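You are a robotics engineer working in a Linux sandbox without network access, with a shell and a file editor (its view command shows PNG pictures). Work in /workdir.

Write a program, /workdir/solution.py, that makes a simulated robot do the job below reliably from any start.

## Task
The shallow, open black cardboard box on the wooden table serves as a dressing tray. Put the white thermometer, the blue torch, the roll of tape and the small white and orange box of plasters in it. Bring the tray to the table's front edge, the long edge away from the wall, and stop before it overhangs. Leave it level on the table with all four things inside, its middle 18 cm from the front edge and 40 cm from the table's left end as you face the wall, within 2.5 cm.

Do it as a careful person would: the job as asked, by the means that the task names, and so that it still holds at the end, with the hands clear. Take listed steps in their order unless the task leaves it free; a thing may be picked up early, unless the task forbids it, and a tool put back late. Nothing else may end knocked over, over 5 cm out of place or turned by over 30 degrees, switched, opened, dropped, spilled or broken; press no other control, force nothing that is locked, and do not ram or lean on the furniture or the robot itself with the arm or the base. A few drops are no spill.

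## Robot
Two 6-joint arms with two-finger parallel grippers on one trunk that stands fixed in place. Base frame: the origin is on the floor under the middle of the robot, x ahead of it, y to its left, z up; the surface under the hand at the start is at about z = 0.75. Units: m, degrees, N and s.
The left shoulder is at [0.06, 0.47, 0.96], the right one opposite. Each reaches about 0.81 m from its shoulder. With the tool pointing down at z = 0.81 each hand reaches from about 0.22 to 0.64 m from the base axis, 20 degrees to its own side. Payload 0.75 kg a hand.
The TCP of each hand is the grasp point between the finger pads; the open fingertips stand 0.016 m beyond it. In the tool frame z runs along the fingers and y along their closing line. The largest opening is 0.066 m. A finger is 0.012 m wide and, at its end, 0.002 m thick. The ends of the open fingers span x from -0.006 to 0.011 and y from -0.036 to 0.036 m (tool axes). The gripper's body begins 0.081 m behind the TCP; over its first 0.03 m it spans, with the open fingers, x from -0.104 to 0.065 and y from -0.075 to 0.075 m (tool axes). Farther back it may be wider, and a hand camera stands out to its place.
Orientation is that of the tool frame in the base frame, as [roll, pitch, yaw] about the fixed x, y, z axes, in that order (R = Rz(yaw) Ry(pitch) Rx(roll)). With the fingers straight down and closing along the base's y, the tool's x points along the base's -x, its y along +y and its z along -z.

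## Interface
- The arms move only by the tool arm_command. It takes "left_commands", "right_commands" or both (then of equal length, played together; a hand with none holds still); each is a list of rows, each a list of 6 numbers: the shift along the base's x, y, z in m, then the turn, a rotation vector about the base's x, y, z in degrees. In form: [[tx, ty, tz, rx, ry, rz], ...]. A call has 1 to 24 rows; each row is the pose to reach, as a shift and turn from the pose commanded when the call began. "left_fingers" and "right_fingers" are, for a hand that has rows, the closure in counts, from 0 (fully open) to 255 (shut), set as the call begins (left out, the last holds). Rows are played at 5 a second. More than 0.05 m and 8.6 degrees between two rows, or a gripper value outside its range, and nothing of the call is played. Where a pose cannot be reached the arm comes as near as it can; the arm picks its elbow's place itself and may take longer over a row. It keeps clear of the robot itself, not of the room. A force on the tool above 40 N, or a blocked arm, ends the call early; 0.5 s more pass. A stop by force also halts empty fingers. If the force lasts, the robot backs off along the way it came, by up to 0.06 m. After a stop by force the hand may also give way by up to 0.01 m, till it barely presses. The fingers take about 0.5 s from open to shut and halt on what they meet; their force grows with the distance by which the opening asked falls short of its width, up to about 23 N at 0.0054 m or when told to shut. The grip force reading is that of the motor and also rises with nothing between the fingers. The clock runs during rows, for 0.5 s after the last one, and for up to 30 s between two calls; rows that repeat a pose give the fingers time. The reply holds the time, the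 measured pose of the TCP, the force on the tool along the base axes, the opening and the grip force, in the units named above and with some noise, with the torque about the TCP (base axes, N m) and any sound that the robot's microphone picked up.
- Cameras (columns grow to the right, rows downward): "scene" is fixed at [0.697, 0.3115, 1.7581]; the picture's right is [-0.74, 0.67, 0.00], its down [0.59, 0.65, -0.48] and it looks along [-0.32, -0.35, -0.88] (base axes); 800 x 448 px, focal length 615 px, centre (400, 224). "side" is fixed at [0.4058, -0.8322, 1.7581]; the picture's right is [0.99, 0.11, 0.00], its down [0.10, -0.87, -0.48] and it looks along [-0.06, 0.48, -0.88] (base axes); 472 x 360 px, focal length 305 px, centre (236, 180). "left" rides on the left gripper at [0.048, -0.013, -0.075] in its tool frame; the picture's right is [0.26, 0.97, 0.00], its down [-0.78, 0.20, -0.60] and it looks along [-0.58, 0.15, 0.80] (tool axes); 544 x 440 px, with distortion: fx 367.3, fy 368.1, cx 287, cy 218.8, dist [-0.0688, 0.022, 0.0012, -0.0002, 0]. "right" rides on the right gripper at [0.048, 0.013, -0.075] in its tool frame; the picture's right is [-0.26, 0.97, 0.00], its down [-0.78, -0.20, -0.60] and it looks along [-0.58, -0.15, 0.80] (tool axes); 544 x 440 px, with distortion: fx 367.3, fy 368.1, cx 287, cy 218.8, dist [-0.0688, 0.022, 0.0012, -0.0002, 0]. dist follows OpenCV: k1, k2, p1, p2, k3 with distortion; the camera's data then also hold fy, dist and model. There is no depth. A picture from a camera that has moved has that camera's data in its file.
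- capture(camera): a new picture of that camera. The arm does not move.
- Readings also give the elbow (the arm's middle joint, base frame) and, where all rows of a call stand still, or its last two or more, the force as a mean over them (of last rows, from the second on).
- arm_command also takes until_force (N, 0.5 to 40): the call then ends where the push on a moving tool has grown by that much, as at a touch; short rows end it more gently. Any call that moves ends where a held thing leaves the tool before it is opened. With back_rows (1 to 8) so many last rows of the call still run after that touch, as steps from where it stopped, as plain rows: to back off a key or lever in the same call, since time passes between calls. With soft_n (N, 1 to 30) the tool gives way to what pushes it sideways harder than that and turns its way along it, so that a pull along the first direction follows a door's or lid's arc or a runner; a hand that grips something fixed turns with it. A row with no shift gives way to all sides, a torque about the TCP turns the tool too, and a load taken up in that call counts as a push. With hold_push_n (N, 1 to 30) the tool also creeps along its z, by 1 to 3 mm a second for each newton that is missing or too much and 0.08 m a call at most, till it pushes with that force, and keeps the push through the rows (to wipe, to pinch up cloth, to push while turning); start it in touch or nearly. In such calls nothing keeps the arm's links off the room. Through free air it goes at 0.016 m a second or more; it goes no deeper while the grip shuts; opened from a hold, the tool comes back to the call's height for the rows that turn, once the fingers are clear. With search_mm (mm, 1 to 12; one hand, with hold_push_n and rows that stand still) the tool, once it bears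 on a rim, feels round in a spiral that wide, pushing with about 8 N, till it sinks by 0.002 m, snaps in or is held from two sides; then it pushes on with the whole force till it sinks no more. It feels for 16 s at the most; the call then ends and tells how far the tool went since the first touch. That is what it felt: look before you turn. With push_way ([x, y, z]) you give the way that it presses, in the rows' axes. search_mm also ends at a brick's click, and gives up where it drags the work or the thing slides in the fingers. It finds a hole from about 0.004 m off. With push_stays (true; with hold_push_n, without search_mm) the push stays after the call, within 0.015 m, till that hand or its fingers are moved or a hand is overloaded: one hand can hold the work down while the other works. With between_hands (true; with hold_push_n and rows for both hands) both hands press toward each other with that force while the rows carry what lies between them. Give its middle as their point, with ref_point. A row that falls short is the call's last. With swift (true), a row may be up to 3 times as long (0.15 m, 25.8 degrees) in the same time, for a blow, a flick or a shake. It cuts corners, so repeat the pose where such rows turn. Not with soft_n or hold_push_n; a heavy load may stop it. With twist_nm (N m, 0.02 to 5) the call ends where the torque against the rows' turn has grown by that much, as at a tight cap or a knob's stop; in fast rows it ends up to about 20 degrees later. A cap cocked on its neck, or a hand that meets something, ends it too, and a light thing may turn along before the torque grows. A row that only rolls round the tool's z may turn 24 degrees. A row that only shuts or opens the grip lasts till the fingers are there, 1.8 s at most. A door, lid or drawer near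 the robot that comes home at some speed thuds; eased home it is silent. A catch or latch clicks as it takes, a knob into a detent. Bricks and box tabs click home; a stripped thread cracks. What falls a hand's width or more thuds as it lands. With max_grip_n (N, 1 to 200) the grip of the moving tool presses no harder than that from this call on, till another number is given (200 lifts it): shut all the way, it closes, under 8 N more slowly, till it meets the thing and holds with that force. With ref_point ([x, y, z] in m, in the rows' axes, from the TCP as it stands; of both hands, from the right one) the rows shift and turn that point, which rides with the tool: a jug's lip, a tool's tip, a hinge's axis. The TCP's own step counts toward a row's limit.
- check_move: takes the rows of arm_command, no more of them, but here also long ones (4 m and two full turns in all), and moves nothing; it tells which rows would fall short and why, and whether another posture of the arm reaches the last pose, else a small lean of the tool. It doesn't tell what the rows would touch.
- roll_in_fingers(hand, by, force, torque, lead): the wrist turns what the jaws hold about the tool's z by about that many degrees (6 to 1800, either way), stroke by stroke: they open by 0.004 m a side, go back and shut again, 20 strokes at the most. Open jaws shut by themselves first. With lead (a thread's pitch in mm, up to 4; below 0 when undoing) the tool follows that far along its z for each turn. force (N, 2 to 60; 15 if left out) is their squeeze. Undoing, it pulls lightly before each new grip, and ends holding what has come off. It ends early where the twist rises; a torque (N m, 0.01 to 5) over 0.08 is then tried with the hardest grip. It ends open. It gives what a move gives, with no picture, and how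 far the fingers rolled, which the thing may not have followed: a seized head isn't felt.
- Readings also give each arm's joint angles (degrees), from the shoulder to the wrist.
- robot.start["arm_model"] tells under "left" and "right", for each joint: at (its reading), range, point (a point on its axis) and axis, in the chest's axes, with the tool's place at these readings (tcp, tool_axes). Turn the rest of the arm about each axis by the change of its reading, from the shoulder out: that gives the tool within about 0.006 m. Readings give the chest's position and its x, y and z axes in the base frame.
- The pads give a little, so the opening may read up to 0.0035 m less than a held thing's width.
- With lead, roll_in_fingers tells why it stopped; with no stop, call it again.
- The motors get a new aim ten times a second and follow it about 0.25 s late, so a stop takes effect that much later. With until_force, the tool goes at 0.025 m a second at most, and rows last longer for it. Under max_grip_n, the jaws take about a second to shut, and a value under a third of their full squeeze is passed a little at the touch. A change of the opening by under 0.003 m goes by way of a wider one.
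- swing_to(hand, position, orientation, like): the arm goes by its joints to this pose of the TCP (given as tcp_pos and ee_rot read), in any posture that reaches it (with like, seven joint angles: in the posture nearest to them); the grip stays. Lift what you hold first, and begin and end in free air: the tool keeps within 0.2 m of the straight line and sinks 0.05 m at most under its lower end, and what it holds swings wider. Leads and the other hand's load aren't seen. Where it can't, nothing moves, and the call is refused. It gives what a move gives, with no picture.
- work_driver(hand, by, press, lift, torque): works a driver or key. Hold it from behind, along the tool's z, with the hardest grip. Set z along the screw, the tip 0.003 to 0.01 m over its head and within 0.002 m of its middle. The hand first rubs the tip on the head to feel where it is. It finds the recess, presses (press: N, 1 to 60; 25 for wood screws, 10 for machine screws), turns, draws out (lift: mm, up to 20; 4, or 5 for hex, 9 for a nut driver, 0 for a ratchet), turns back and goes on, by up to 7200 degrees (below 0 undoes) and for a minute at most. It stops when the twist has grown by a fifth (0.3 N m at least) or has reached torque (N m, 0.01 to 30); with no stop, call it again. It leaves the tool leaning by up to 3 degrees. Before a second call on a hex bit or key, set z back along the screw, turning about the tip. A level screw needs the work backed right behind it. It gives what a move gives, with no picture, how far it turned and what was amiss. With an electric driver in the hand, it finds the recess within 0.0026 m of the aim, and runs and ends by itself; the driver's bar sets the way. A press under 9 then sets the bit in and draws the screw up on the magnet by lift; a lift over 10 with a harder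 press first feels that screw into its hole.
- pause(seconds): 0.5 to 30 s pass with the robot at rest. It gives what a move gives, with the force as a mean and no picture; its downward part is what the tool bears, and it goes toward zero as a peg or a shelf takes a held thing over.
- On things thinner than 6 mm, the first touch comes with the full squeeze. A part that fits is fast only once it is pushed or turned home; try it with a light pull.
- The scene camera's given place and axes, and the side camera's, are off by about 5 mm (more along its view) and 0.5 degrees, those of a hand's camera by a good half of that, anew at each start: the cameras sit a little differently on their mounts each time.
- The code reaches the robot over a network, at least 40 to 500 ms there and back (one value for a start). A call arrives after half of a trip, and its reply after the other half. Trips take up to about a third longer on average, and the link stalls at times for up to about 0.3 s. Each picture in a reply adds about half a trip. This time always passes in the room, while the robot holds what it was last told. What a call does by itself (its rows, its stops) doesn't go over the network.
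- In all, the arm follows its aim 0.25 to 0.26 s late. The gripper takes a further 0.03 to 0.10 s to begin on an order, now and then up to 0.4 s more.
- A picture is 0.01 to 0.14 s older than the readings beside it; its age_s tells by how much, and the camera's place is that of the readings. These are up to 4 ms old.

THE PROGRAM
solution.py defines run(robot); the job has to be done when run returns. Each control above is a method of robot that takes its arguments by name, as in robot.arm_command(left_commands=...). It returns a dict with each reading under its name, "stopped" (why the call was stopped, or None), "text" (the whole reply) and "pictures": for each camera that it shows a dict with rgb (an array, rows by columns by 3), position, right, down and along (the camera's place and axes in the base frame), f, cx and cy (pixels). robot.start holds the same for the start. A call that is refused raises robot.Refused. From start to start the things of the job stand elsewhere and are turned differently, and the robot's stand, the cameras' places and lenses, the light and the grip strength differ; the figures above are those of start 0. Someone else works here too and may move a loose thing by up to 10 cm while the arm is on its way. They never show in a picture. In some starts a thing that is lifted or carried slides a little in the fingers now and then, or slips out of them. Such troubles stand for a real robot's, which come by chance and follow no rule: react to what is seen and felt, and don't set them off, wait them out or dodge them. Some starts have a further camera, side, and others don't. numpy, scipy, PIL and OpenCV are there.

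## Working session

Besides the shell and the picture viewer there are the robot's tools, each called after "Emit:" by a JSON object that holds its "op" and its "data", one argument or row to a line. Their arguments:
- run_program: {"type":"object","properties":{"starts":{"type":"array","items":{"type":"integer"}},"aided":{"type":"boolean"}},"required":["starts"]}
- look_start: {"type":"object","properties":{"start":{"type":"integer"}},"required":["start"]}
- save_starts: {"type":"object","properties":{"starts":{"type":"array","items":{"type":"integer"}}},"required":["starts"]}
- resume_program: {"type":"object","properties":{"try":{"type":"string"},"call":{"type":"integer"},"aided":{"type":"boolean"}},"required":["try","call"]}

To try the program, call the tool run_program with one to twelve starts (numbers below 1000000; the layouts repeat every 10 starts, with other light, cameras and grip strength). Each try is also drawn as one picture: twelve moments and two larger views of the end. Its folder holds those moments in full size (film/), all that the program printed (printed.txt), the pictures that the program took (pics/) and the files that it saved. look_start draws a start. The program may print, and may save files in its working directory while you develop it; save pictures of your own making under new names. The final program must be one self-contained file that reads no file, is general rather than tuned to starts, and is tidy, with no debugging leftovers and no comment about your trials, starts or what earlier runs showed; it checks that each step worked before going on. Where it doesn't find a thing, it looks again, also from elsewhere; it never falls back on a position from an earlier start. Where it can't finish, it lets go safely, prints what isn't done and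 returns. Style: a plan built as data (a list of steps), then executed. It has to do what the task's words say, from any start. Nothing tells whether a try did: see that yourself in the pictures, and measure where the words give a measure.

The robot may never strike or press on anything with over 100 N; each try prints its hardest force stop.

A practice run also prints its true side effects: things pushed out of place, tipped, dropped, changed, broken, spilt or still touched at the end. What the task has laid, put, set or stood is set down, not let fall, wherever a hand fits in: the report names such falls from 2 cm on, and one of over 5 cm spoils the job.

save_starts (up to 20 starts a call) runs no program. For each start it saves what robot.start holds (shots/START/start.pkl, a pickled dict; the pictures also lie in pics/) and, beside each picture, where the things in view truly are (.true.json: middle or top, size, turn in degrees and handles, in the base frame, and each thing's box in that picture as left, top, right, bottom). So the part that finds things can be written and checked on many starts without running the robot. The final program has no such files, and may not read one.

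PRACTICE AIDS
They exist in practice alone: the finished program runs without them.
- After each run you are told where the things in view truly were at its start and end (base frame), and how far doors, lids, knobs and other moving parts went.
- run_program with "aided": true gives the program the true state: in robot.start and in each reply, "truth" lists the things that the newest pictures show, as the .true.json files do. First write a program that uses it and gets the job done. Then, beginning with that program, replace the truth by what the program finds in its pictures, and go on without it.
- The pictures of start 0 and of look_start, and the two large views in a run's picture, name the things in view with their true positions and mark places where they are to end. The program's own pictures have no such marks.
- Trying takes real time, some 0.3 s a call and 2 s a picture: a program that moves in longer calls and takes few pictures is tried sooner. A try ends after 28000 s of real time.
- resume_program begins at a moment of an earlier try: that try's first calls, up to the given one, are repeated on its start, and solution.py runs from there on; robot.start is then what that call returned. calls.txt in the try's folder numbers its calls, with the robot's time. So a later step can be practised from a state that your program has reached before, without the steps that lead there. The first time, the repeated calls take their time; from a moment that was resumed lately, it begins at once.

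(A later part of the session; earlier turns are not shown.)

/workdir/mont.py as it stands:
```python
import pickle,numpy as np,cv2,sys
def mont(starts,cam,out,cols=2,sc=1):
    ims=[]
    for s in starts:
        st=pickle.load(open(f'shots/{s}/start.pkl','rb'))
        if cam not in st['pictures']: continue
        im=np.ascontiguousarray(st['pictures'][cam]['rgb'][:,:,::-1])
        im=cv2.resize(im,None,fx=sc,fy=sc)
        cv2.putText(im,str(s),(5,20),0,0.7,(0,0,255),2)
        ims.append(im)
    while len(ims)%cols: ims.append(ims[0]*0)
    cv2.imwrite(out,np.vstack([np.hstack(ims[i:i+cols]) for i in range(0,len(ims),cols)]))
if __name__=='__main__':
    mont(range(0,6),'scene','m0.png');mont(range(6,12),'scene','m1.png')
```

View /workdir/m0.png

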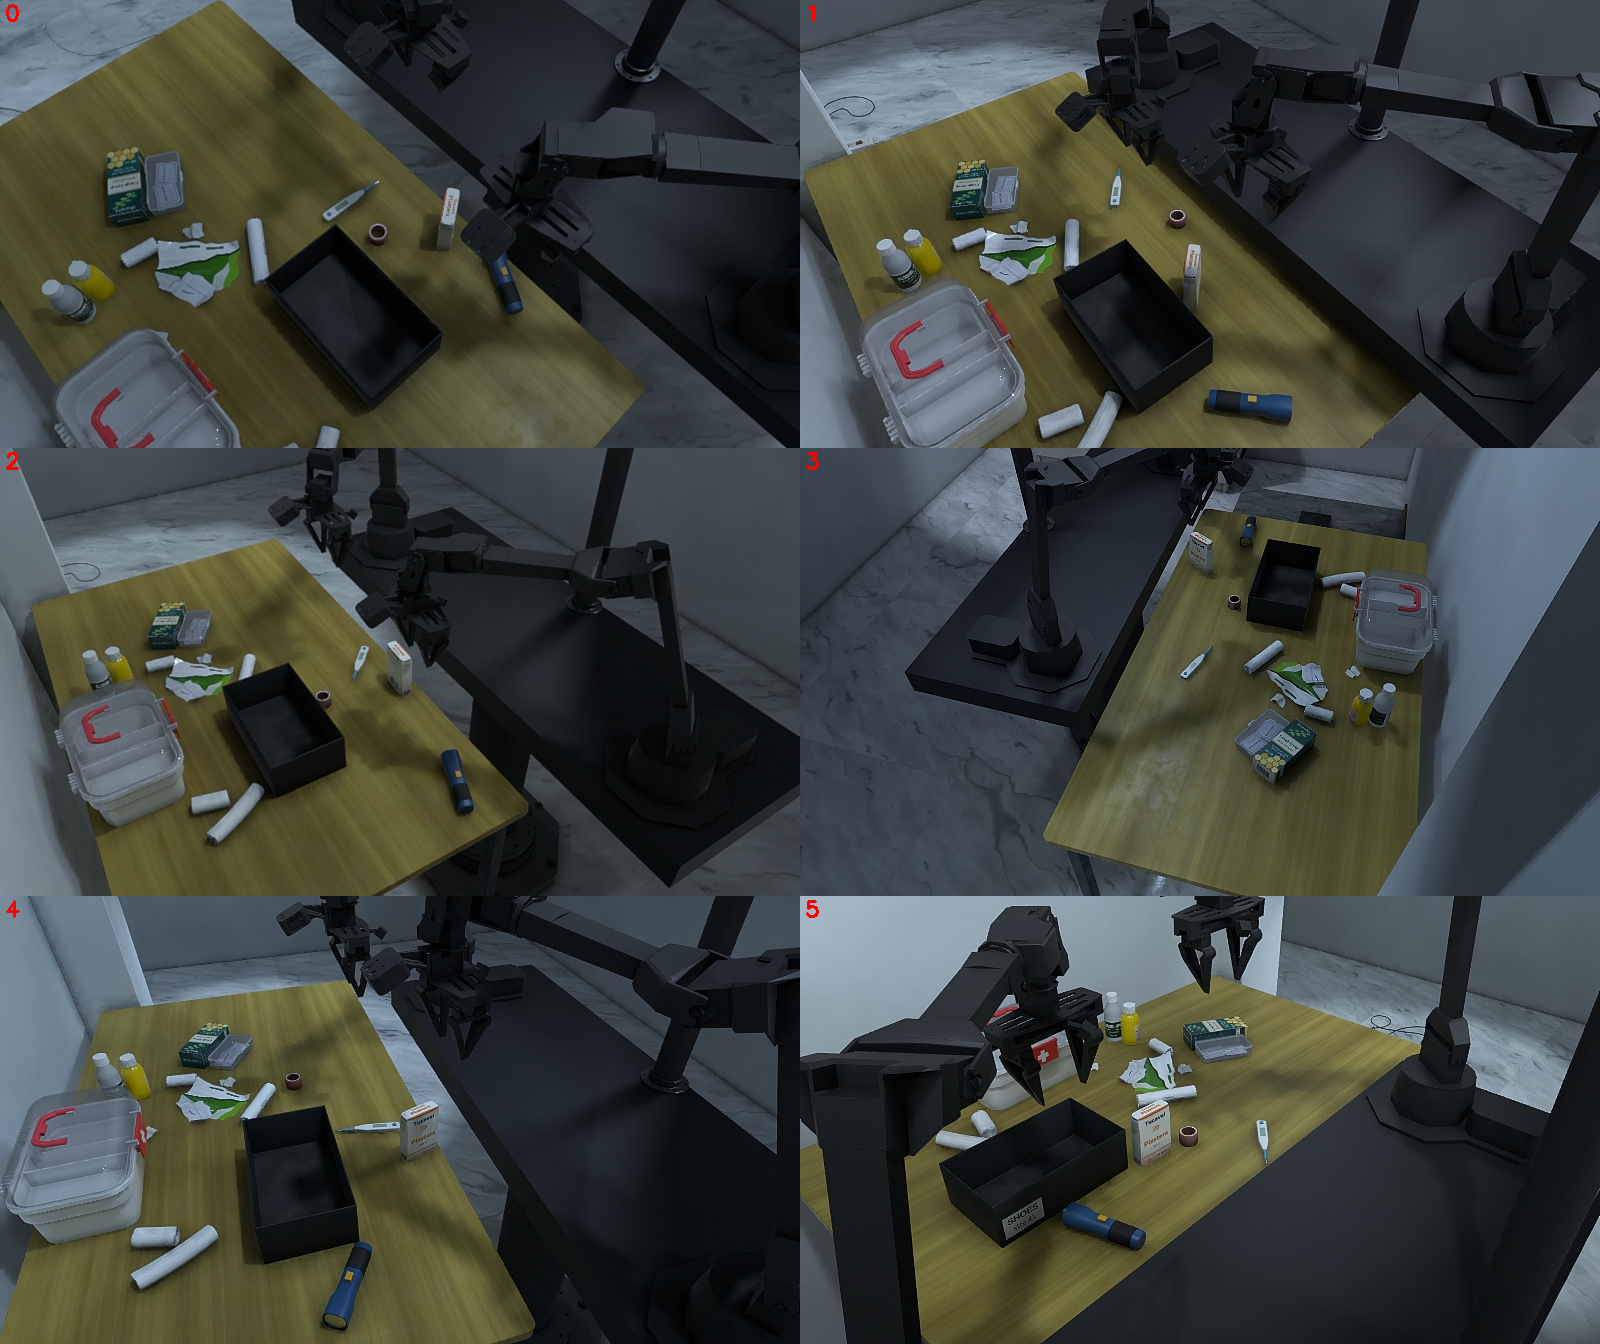

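View /workdir/m1.png

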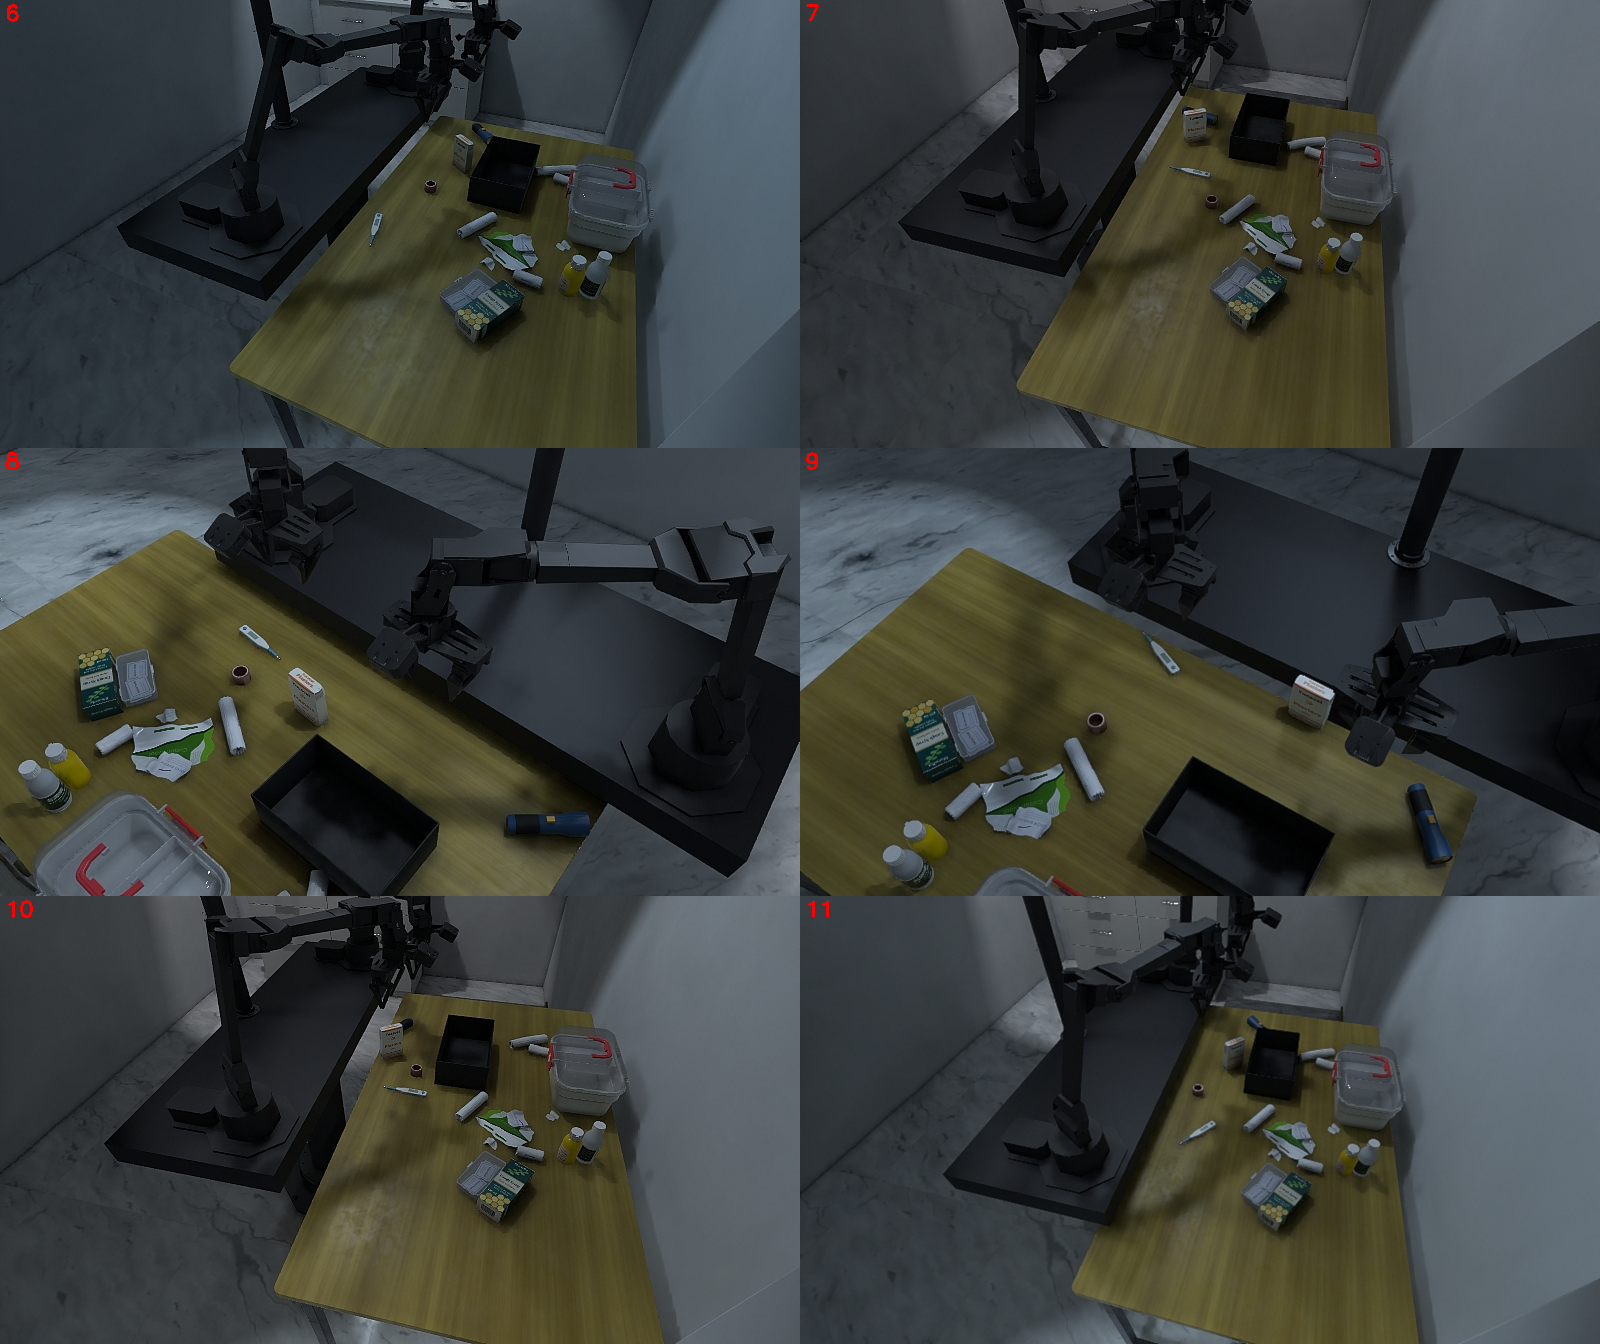

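```bash
cd /workdir; python3 -c "
from mont import *
mont(range(12),'side','m0.png',4);mont(range(9),'right','m1.png',3)
import pickle
for s in range(20):
    st=pickle.load(open(f'shots/{s}/start.pkl','rb'))
    p=st['pictures']['side'];print(s,p['position'],p['along'],p['f'],p['rgb'].shape, [ (st['pictures'][h]['f'],st['pictures'][h]['cx'],st['pictures'][h]['cy'],st['pictures'][h]['rgb'].shape,st['pictures'][h].get('dist')) for h in ('left',)])
"
```

```text
0 [ 0.4058 -0.8322  1.7581] [-0.055   0.4772 -0.877 ] 305.3 (360, 472, 3) [(367.3, 287.0, 218.8, (440, 544, 3), array([-0.0688,  0.022 ,  0.0012, -0.0002,  0.    ]))]
1 [ 0.4699 -0.9108  1.6051] [-0.1571  0.6249 -0.7647] 292.4 (360, 472, 3) [(367.3, 287.0, 218.8, (440, 544, 3), array([-0.0688,  0.022 ,  0.0012, -0.0002,  0.    ]))]
2 [-0.2003  0.9524  1.3917] [ 0.3908 -0.8081 -0.4407] 494.5 (360, 472, 3) [(367.3, 287.0, 218.8, (440, 544, 3), array([-0.0688,  0.022 ,  0.0012, -0.0002,  0.    ]))]
3 [ 0.1856 -1.6218  2.0693] [ 0.0544  0.7241 -0.6875] 494.5 (360, 472, 3) [(367.3, 287.0, 218.8, (440, 544, 3), array([-0.0688,  0.022 ,  0.0012, -0.0002,  0.    ]))]
4 [0.6377 1.0987 2.0736] [-0.1897 -0.6679 -0.7197] 494.5 (360, 472, 3) [(367.3, 287.0, 218.8, (440, 544, 3), array([-0.0688,  0.022 ,  0.0012, -0.0002,  0.    ]))]
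5 [ 0.1728 -1.1512  1.4503] [ 0.1657  0.7468 -0.644 ] 378.4 (360, 472, 3) [(367.3, 287.0, 218.8, (440, 544, 3), array([-0.0688,  0.022 ,  0.0012, -0.0002,  0.    ]))]
6 [-0.0353 -0.9816  1.4429] [ 0.3793  0.6984 -0.607 ] 423.8 (360, 472, 3) [(367.3, 287.0, 218.8, (440, 544, 3), array([-0.0688,  0.022 ,  0.0012, -0.0002,  0.    ]))]
7 [0.6529 0.4549 1.6095] [-0.3191 -0.5184 -0.7934] 457.5 (360, 472, 3) [(367.3, 287.0, 218.8, (440, 544, 3), array([-0.0688,  0.022 ,  0.0012, -0.0002,  0.    ]))]
8 [-0.0625 -1.4203  2.1929] [ 0.1677  0.6595 -0.7328] 494.5 (360, 472, 3) [(367.3, 287.0, 218.8, (440, 544, 3), array([-0.0688,  0.022 ,  0.0012, -0.0002,  0.    ]))]
9 [ 0.0498 -1.6364  2.1171] [ 0.1106  0.7143 -0.691 ] 494.5 (360, 472, 3) [(367.3, 287.0, 218.8, (440, 544, 3), array([-0.0688,  0.022 ,  0.0012, -0.0002,  0.    ]))]
10 [0.4511 0.9531 1.7106] [-0.0574 -0.7225 -0.6889] 494.5 (360, 472, 3) [(367.3, 287.0, 218.8, (440, 544, 3), array([-0.0688,  0.022 ,  0.0012, -0.0002,  0.    ]))]
11 [ 0.0845 -1.5416  2.0368] [ 0.091   0.7424 -0.6637] 494.5 (360, 472, 3) [(367.3, 287.0, 218.8, (440, 544, 3), array([-0.0688,  0.022 ,  0.0012, -0.0002,  0.    ]))]
12 [-0.2345  0.5437  1.2984] [ 0.5956 -0.6474 -0.4755] 494.5 (360, 472, 3) [(367.3, 287.0, 218.8, (440, 544, 3), array([-0.0688,  0.022 ,  0.0012, -0.0002,  0.    ]))]
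13 [ 0.1171 -1.116   1.9994] [ 0.105   0.5674 -0.8167] 414.8 (360, 472, 3) [(367.3, 287.0, 218.8, (440, 544, 3), array([-0.0688,  0.022 ,  0.0012, -0.0002,  0.    ]))]
14 [0.438  1.1355 1.1226] [-0.1065 -0.9687 -0.2243] 494.5 (360, 472, 3) [(367.3, 287.0, 218.8, (440, 544, 3), array([-0.0688,  0.022 ,  0.0012, -0.0002,  0.    ]))]
15 [-0.2893  0.5281  1.2873] [ 0.6181 -0.6659 -0.4179] 494.5 (360, 472, 3) [(367.3, 287.0, 218.8, (440, 544, 3), array([-0.0688,  0.022 ,  0.0012, -0.0002,  0.    ]))]
16 [ 0.5693 -2.0943  2.1304] [-0.1153  0.8199 -0.5608] 494.5 (360, 472, 3) [(367.3, 287.0, 218.8, (440, 544, 3), array([-0.0688,  0.022 ,  0.0012, -0.0002,  0.    ]))]
17 [-0.2092  0.4702  1.9832] [ 0.4027 -0.4218 -0.8123] 494.5 (360, 472, 3) [(367.3, 287.0, 218.8, (440, 544, 3), array([-0.0688,  0.022 ,  0.0012, -0.0002,  0.    ]))]
18 [-0.1724  0.3855  1.6941] [ 0.3646 -0.4075 -0.8373] 371.4 (360, 472, 3) [(367.3, 287.0, 218.8, (440, 544, 3), array([-0.0688,  0.022 ,  0.0012, -0.0002,  0.    ]))]
19 [ 0.0573 -1.0647  1.6174] [ 0.2002  0.6469 -0.7358] 336.2 (360, 472, 3) [(367.3, 287.0, 218.8, (440, 544, 3), array([-0.0688,  0.022 ,  0.0012, -0.0002,  0.    ]))]
```

View /workdir/m0.png

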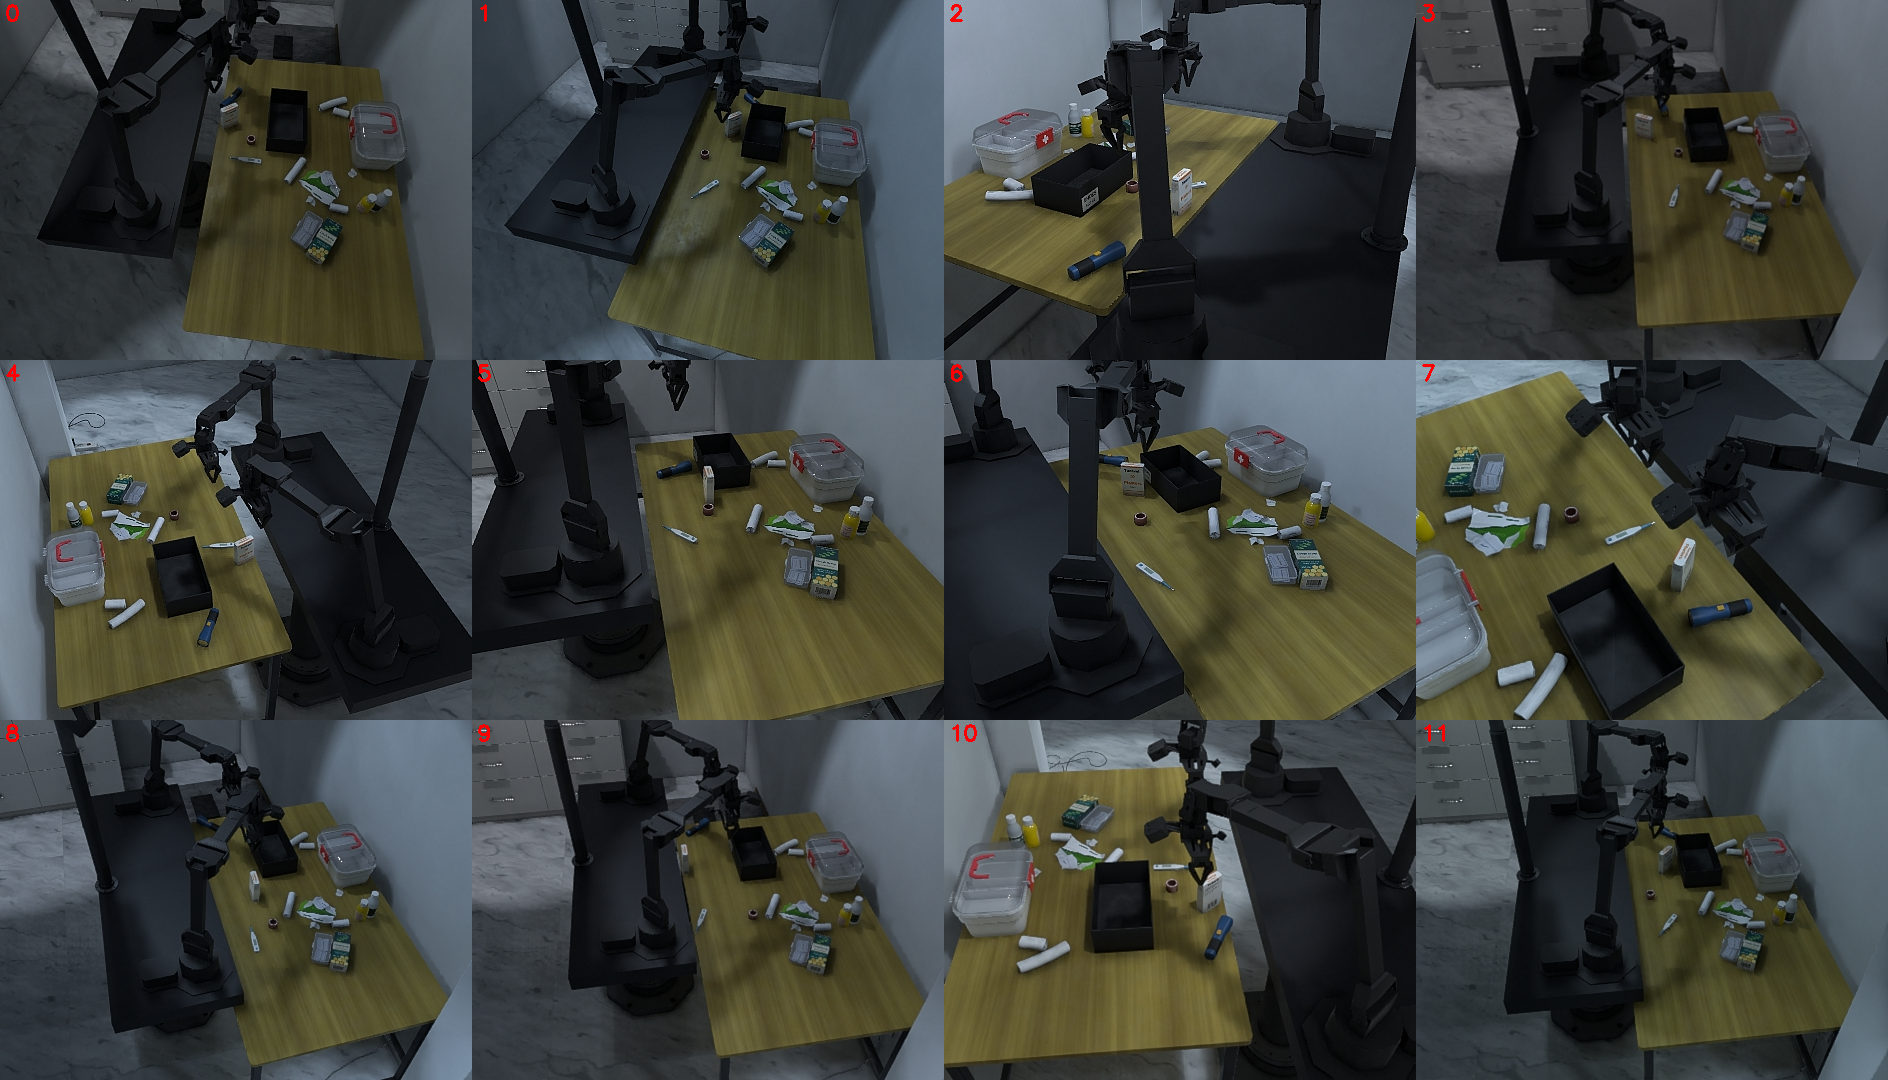

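View /workdir/m1.png

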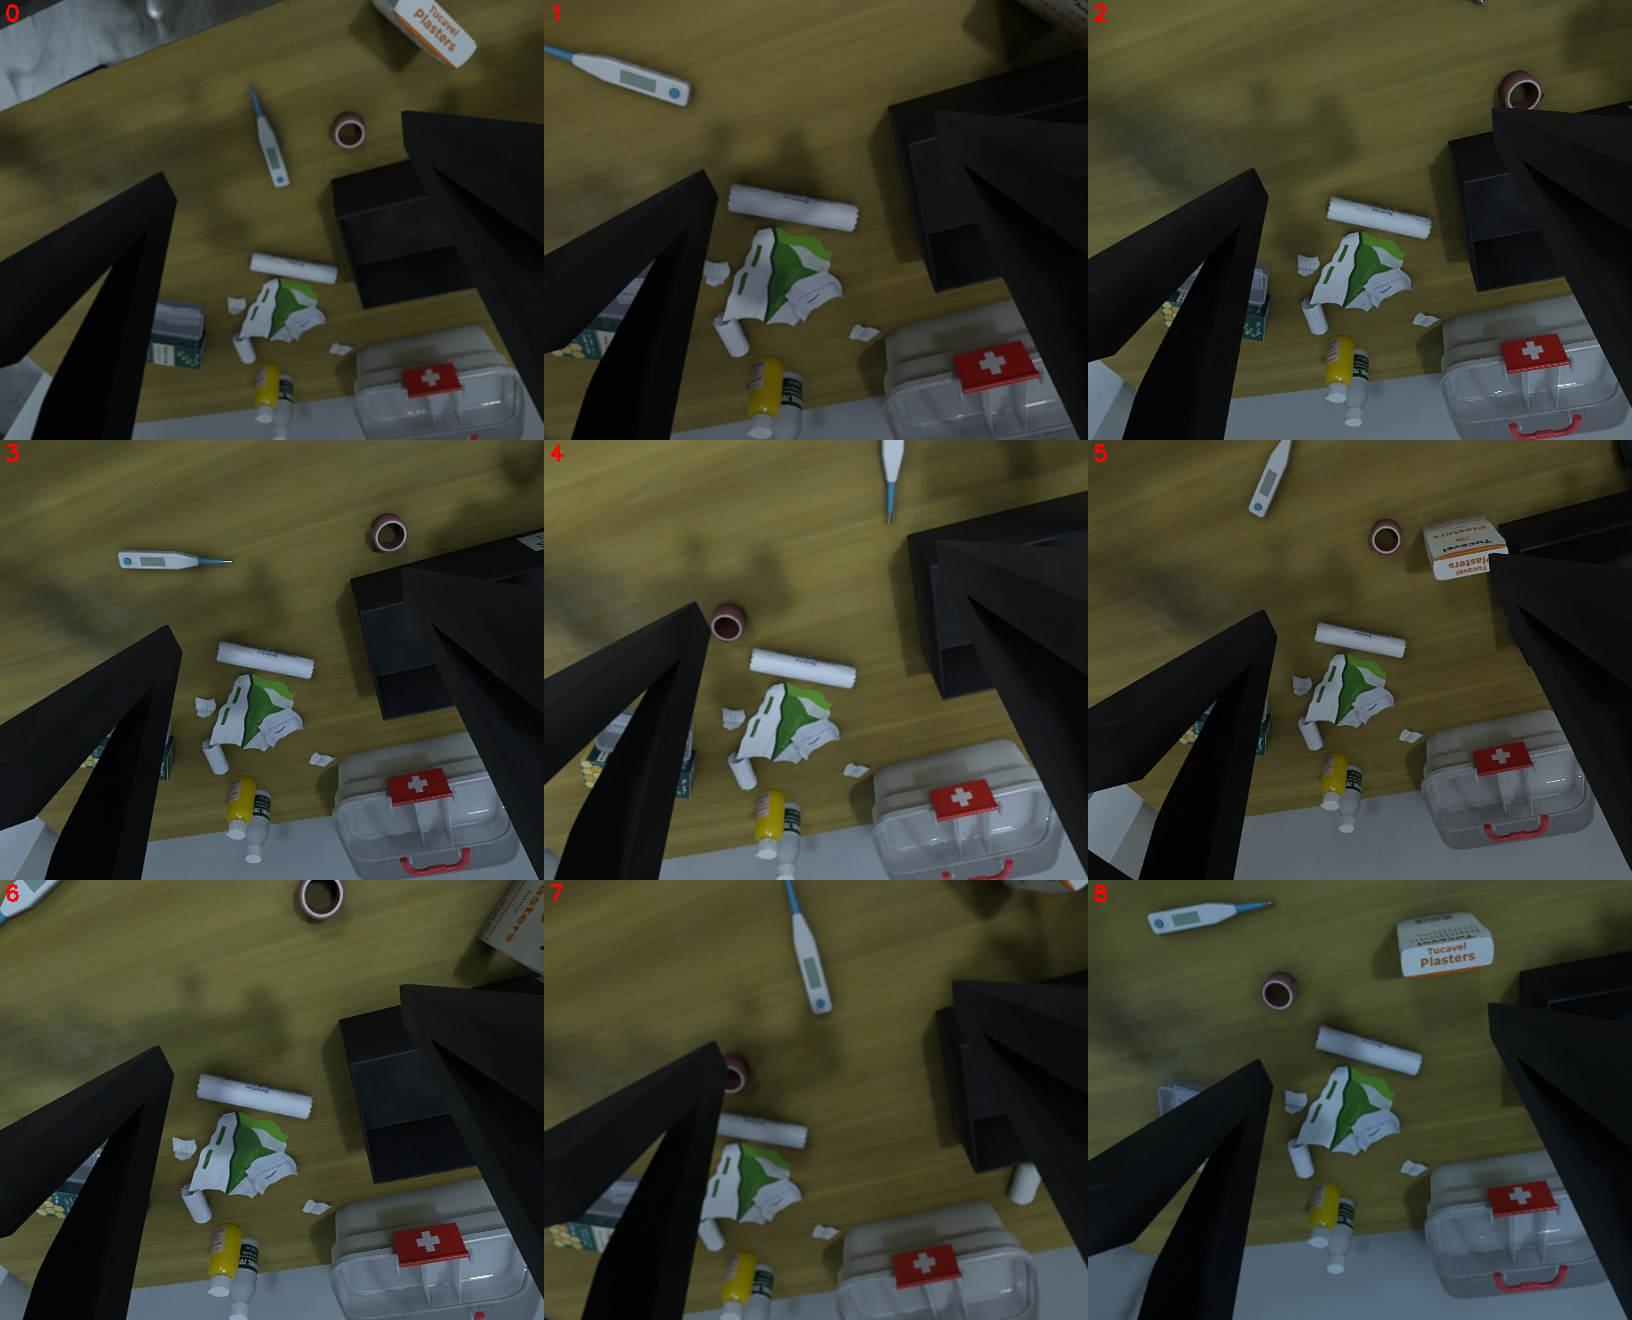

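```bash
cd /workdir; cat > z.py <<'E'
import pickle,numpy as np,cv2
from scipy.spatial.transform import Rotation as Ro
def proj(p,P):
    d=np.asarray(P,float)-p['position']
    z=d@p['along'];x=d@p['right']/z;y=d@p['down']/z
    return np.stack([p['cx']+p['f']*x,p['cy']+p['f']*y],-1)
ims=[]
for s,cam,h in [(5,'scene','left'),(5,'scene','right'),(4,'scene','left'),(8,'scene','left'),(14,'side','left'),(12,'side','left'),(15,'side','left'),(1,'scene','left')]:
    st=pickle.load(open(f'shots/{s}/start.pkl','rb'));p=st['pictures'][cam]
    R=Ro.from_euler('xyz',st[h+'_ee_rot'],degrees=True).as_matrix();t=np.array(st[h+'_tcp_pos'])
    c=proj(p,t+R@[0,0,-0.07]); d=(t-p['position'])@p['along']; r=0.14*p['f']/d
    k=450/(2*r)
    M=np.array([[k,0,-(c[0]-r)*k],[0,k,-(c[1]-r)*k]])
    im=cv2.warpAffine(p['rgb'][:,:,::-1],M,(450,450),flags=cv2.INTER_CUBIC)
    im=(255*(im/255.)**0.5).astype(np.uint8)
    def P(q): 
        u=proj(p,t+R@np.array(q))-0.5; return tuple(np.round(M@[u[0],u[1],1]).astype(int))
    q=[(-.104,-.075,-.081),(.065,-.075,-.081),(.065,.075,-.081),(-.104,.075,-.081)]
    for i in range(4): cv2.line(im,P(q[i]),P(q[(i+1)%4]),(0,255,0),1)
    for y in(-.034,.034): cv2.circle(im,P((0.0025,y,.016)),3,(0,0,255),1)
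    cv2.circle(im,P((.048,-.013 if h=='left' else .013,-.075)),3,(255,0,0),-1)
    ims.append(im)
cv2.imwrite('m0.png',np.vstack([np.hstack(ims[:4]),np.hstack(ims[4:])]))
E
python3 z.py
```

```text
(no output)
```

View /workdir/m0.png

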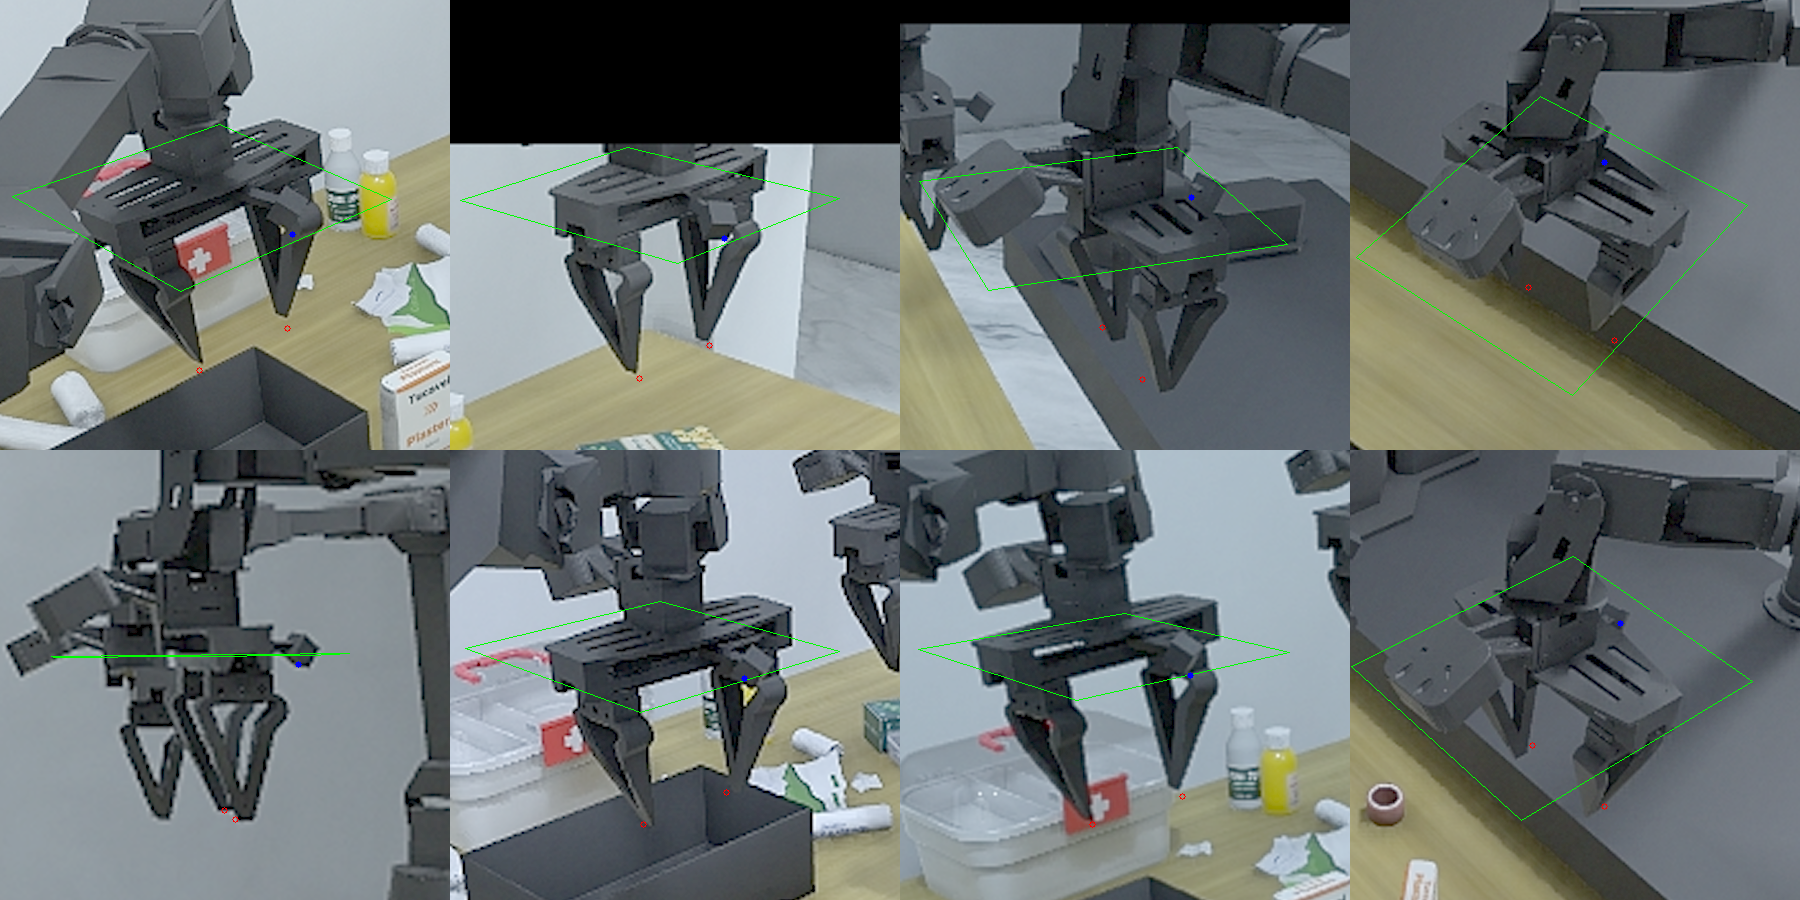

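```bash
cd /workdir; cat > camerr.py <<'E'
import pickle,json,numpy as np,cv2,itertools
from scipy.spatial.transform import Rotation as Ro
from scipy.optimize import least_squares
def corners(t):
    if 'corners' in t or 'size' not in t or len(t['size'])<3: return None
    c=np.array(t['centre']);s=np.array(t['size'])/2
    R=Ro.from_euler('z',t['yaw'],degrees=True).as_matrix()
    return c+(np.array(list(itertools.product([-1,1],repeat=3)))*s)@R.T
def proj(p,P,dp=np.zeros(3),dw=np.zeros(3),dist=True):
    R=np.stack([p['right'],p['down'],p['along']],1)
    R=Ro.from_rotvec(dw).as_matrix()@R
    d=(P-p['position']-dp)@R
    x=d[:,0]/d[:,2];y=d[:,1]/d[:,2]
    if 'dist' in p and dist:
        k1,k2,p1,p2,k3=p['dist'];r=x*x+y*y;g=1+k1*r+k2*r*r
        x,y=x*g+2*p1*x*y+p2*(r+2*x*x),y*g+p1*(r+2*y*y)+2*p2*x*y
    return np.stack([p['cx']+p['f']*x,p['cy']+p.get('fy',p['f'])*y],-1)
def solve(p,things,prior=0.008):
    H,W=p['rgb'].shape[:2]
    obs=[(corners(t),np.array(t['box'],float)) for t in things if 'box' in t and corners(t) is not None and t.get('tilt',0)<4]
    def res(v):
        r=[]
        for C,b in obs:
            u=proj(p,C,v[:3],v[3:]);m=np.r_[u.min(0),u.max(0)]
            ok=(b>[0,0,-9,-9])&(b<[9e9,9e9,W-1,H-1])
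            r+=list((m-b)[ok])
        return np.r_[r,v[:3]/prior]
    o=least_squares(res,np.zeros(6),x_scale=0.01)
    return o.x,o.fun[:-3]
if __name__=='__main__':
    np.set_printoptions(precision=1,suppress=True,linewidth=150)
    for cam in('scene','right','left'):
      for s in range(20):
        st=pickle.load(open(f'shots/{s}/start.pkl','rb'));p=st['pictures'][cam]
        th=json.load(open(f'shots/{s}/pics/000_{cam}.true.json'))['things']
        v,r=solve(p,th)
        if len(r)>=8:print(cam,s,'dp',v[:3]*1000,'dw',np.degrees(v[3:]),len(r),'rms %.1f'%np.sqrt((r**2).mean()))
E
python3 camerr.py
```

```text
scene 0 dp [ 8.5 -3.1  3.5] dw [0.6 0.2 0.8] 20 rms 3.7
scene 1 dp [-1.9 -3.2 10. ] dw [ 0.1  0.  -0.5] 20 rms 2.2
scene 2 dp [ 1.1 13.3 10. ] dw [ 0.2 -0.1  0.1] 20 rms 1.8
scene 3 dp [ 3.2 -6.4  3.4] dw [ 0.3 -0.2  0. ] 20 rms 1.7
scene 4 dp [ 2.1 -4.5 14.6] dw [ 0.3 -0.   0.6] 20 rms 1.9
scene 5 dp [-14.    6.6   0.2] dw [-0.  -0.1 -0.2] 20 rms 1.6
scene 6 dp [ 3.9 -5.6 -0.4] dw [-0.2  0.2  0.1] 20 rms 1.2
scene 7 dp [ 8.9 -3.6  6.3] dw [-0.1 -0.  -0.4] 20 rms 1.5
scene 8 dp [-1.5 -5.2  8.5] dw [ 0.9 -0.6 -0.2] 19 rms 2.0
scene 9 dp [-1.2 10.8  7.1] dw [-0.7 -0.2  0.4] 19 rms 2.5
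scene 10 dp [ 14.3 -11.   20.6] dw [-0.3 -0.7  1.4] 20 rms 4.6
scene 11 dp [-0.4 -2.7 14.5] dw [-0.5  1.3 -1.4] 20 rms 3.2
scene 12 dp [ 4.1 -0.6  9.8] dw [0.8 0.1 0.2] 19 rms 2.0
scene 13 dp [ 3.9 -3.8  3. ] dw [0.2 0.7 0.2] 20 rms 1.3
scene 14 dp [-6.9 -7.4  1.1] dw [ 0.9 -0.2 -0.1] 20 rms 2.8
scene 15 dp [ 8.9 -7.   5.1] dw [-0.3  0.5  0.1] 20 rms 1.2
scene 16 dp [  8.6 -11.7   8.3] dw [ 0.1 -0.2  0.8] 20 rms 2.1
scene 17 dp [5.2 1.8 7.1] dw [ 0.1  0.1 -0.1] 20 rms 1.8
scene 18 dp [ 1.4  5.3 -3.2] dw [-0.3  0.4  0.2] 24 rms 1.4
scene 19 dp [ 7.5 21.4 -0.7] dw [-1.1  0.3  0.5] 19 rms 3.2
right 0 dp [ 15.3 -11.   18.7] dw [ 0.3  3.9 -3.2] 14 rms 1.8
right 1 dp [ 15.4 -26.2   9.2] dw [ 8.   5.5 -1.1] 8 rms 7.0
right 2 dp [  54.3 -239.2  -88.2] dw [33.8  1.3 13.1] 10 rms 12.4
right 3 dp [13.4 -8.9 13.6] dw [ 0.6  3.9 -2.6] 11 rms 3.5
right 4 dp [ 4.1 -1.7 14.5] dw [4.1 1.7 1.2] 10 rms 4.3
right 5 dp [-29.2  28.7 -18.8] dw [-4.4 -4.2 -0.9] 16 rms 7.4
right 6 dp [17.5 -5.  -3.9] dw [0.8 1.3 2. ] 10 rms 5.9
right 7 dp [  5.8 -27.2  -1.2] dw [3.2 3.2 0.6] 13 rms 8.3
right 8 dp [-85.6 -79.3  31.1] dw [  9.5 -10.3   3.8] 15 rms 18.9
right 10 dp [-67.8 -38.5 -64. ] dw [  3.1 -12.3   1.9] 12 rms 8.9
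right 11 dp [ 13.4 -13.3  18.1] dw [ 4.8  3.9 -1.8] 14 rms 3.2
right 12 dp [  38.1 -284.  -189.9] dw [54.7 -3.4 14.8] 10 rms 14.4
right 13 dp [ 15.7 -16.3   6.1] dw [ 0.8  3.5 -2.2] 11 rms 3.7
right 14 dp [-6.4 16.5 14.7] dw [0.  1.  1.2] 10 rms 7.2
right 15 dp [-29.2  19.1 -27.5] dw [-3.8 -5.4 -0.6] 16 rms 8.4
right 16 dp [ 7.6 -0.3 -2.7] dw [-0.3  0.9  0.2] 10 rms 4.5
right 17 dp [-69.  -91.   51.4] dw [13.6 -4.2  1.4] 10 rms 22.0
right 18 dp [ 5.9  2.  -1.7] dw [-1.9  1.   2.3] 19 rms 5.3
left 0 dp [ 43.1 -66.4  41. ] dw [8.8 8.3 4.4] 9 rms 19.1
left 1 dp [-1.5 -4.6 -0.1] dw [ 2.  -2.5  0.5] 10 rms 3.5
left 2 dp [ 5.  93.9 18. ] dw [-10.8   2.4 -12.2] 14 rms 32.3
left 3 dp [ 17.8 -24.7  -0.1] dw [ 5.3 -1.6  0.3] 9 rms 3.4
left 4 dp [ 0.1 13.9 19.1] dw [-2.1  2.4  3.6] 14 rms 8.3
left 5 dp [ 11.4 -14.5  17.4] dw [0.8 4.  3.6] 10 rms 2.1
left 6 dp [  6.2 -10.2   8.9] dw [2.3 1.7 0.1] 10 rms 2.3
left 7 dp [49.9 54.4 60.9] dw [ -8.1   7.5 -10.3] 10 rms 7.9
left 10 dp [ 18.6 -83.9  15. ] dw [11.9  4.2  6.1] 9 rms 22.3
left 11 dp [  8.1 -11.3  -1.4] dw [ 2.3 -1.6  0.9] 11 rms 2.7
left 12 dp [ -14.8  124.7 -113.6] dw [-21.5 -17.2 -18.3] 12 rms 31.0
left 13 dp [ 12.5 -21.1   6. ] dw [ 4.7 -1.1 -1. ] 10 rms 5.5
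left 14 dp [-18.1 -22.4 -23.2] dw [ 1.9 -2.3  7.8] 9 rms 3.6
left 15 dp [ 18.9 -15.5   9.6] dw [0.4 4.3 3.4] 10 rms 2.6
left 16 dp [ 92.4 -53.8  39.8] dw [ 7.6 11.7 -1.3] 14 rms 10.6
left 17 dp [ 9.2 -0.1 22.2] dw [-1.4  1.4 -4.1] 14 rms 1.7
```

```bash
cd /workdir; cat > solution.py <<'E'
import numpy as np, pickle, time
from scipy.spatial.transform import Rotation as Ro
np.set_printoptions(precision=4,suppress=True,linewidth=160)
def tool(psi,tilt=0,toward=0):
    R=Ro.from_euler('z',psi+180,degrees=True)*Ro.from_euler('x',180,degrees=True)
    a=np.radians(toward)
    return Ro.from_rotvec(np.radians(tilt)*np.array([np.sin(a),-np.cos(a),0]))*R
class B:
    def __init__(s,robot): s.r=robot;s.last=robot.start;s.log=[]
    def pose(s,h): return np.array(s.last[h+'_tcp_pos']),Ro.from_euler('xyz',s.last[h+'_ee_rot'],degrees=True)
    def go(s,tg,step=0.04,**kw):
        d={}
        n=2
        for h,(p,R) in tg.items():
            p0,R0=s.pose(h);d[h]=np.r_[np.array(p)-p0,(R*R0.inv()).as_rotvec(degrees=True)]
            n=max(n,int(np.ceil(max(np.linalg.norm(d[h][:3])/step,np.linalg.norm(d[h][3:])/8))))
        if n>24:
            raise RuntimeError
        a={h+'_commands':[(d[h]*(i+1)/n).tolist() for i in range(n)] for h in d}
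        s.last=s.r.arm_command(**a,**kw)
        for h,(p,R) in tg.items():
            p0,R0=s.pose(h)
            print(s.last['t'],h,'to',np.array(p),'err',(p0-p)*1000,(R0*R.inv()).as_rotvec(degrees=True).round(1),'F',s.last[h+'_wrist_force'],s.last['stopped'],list(s.last.get('pictures',{})),s.last[h+'_joint angles'])
    def cap(s,c):
        r=s.r.capture(camera=c)
        s.log.append((c,s.last,r))
        return r
def run(robot):
    b=B(robot)
    L,Rr='left','right'
    b.go({L:([0.25,0.25,1.05],tool(0,-25,0)),Rr:([0.25,-0.25,1.05],tool(0,-25,0))})
    print(b.last['text'])
    r=b.cap('left');print({k:v for k,v in r.items() if k!='pictures'});b.cap('right');b.cap('scene')
    for (x,y,z,psi,t) in [(0.3,0.15,1.1,0,-30),(0.3,0.15,1.0,0,-30),(0.3,0.15,1.0,0,0),(0.25,0.2,1.0,-45,0),(0.3,0.3,1.0,-90,0),(0.45,0.25,1.0,-135,0),(0.3,0.2,1.0,-45,-20),(0.3,0.15,1.0,45,-20),(0.42,0.14,1.0,90,-20)]:
        b.go({L:([x,y,z],tool(psi,t,psi)),Rr:([x,-y-0.08,z],tool(-psi,t,-psi))})
        b.cap('left');b.cap('right')
    pickle.dump(b.log,open('log.pkl','wb'))
E
```

```text
(no output)
```

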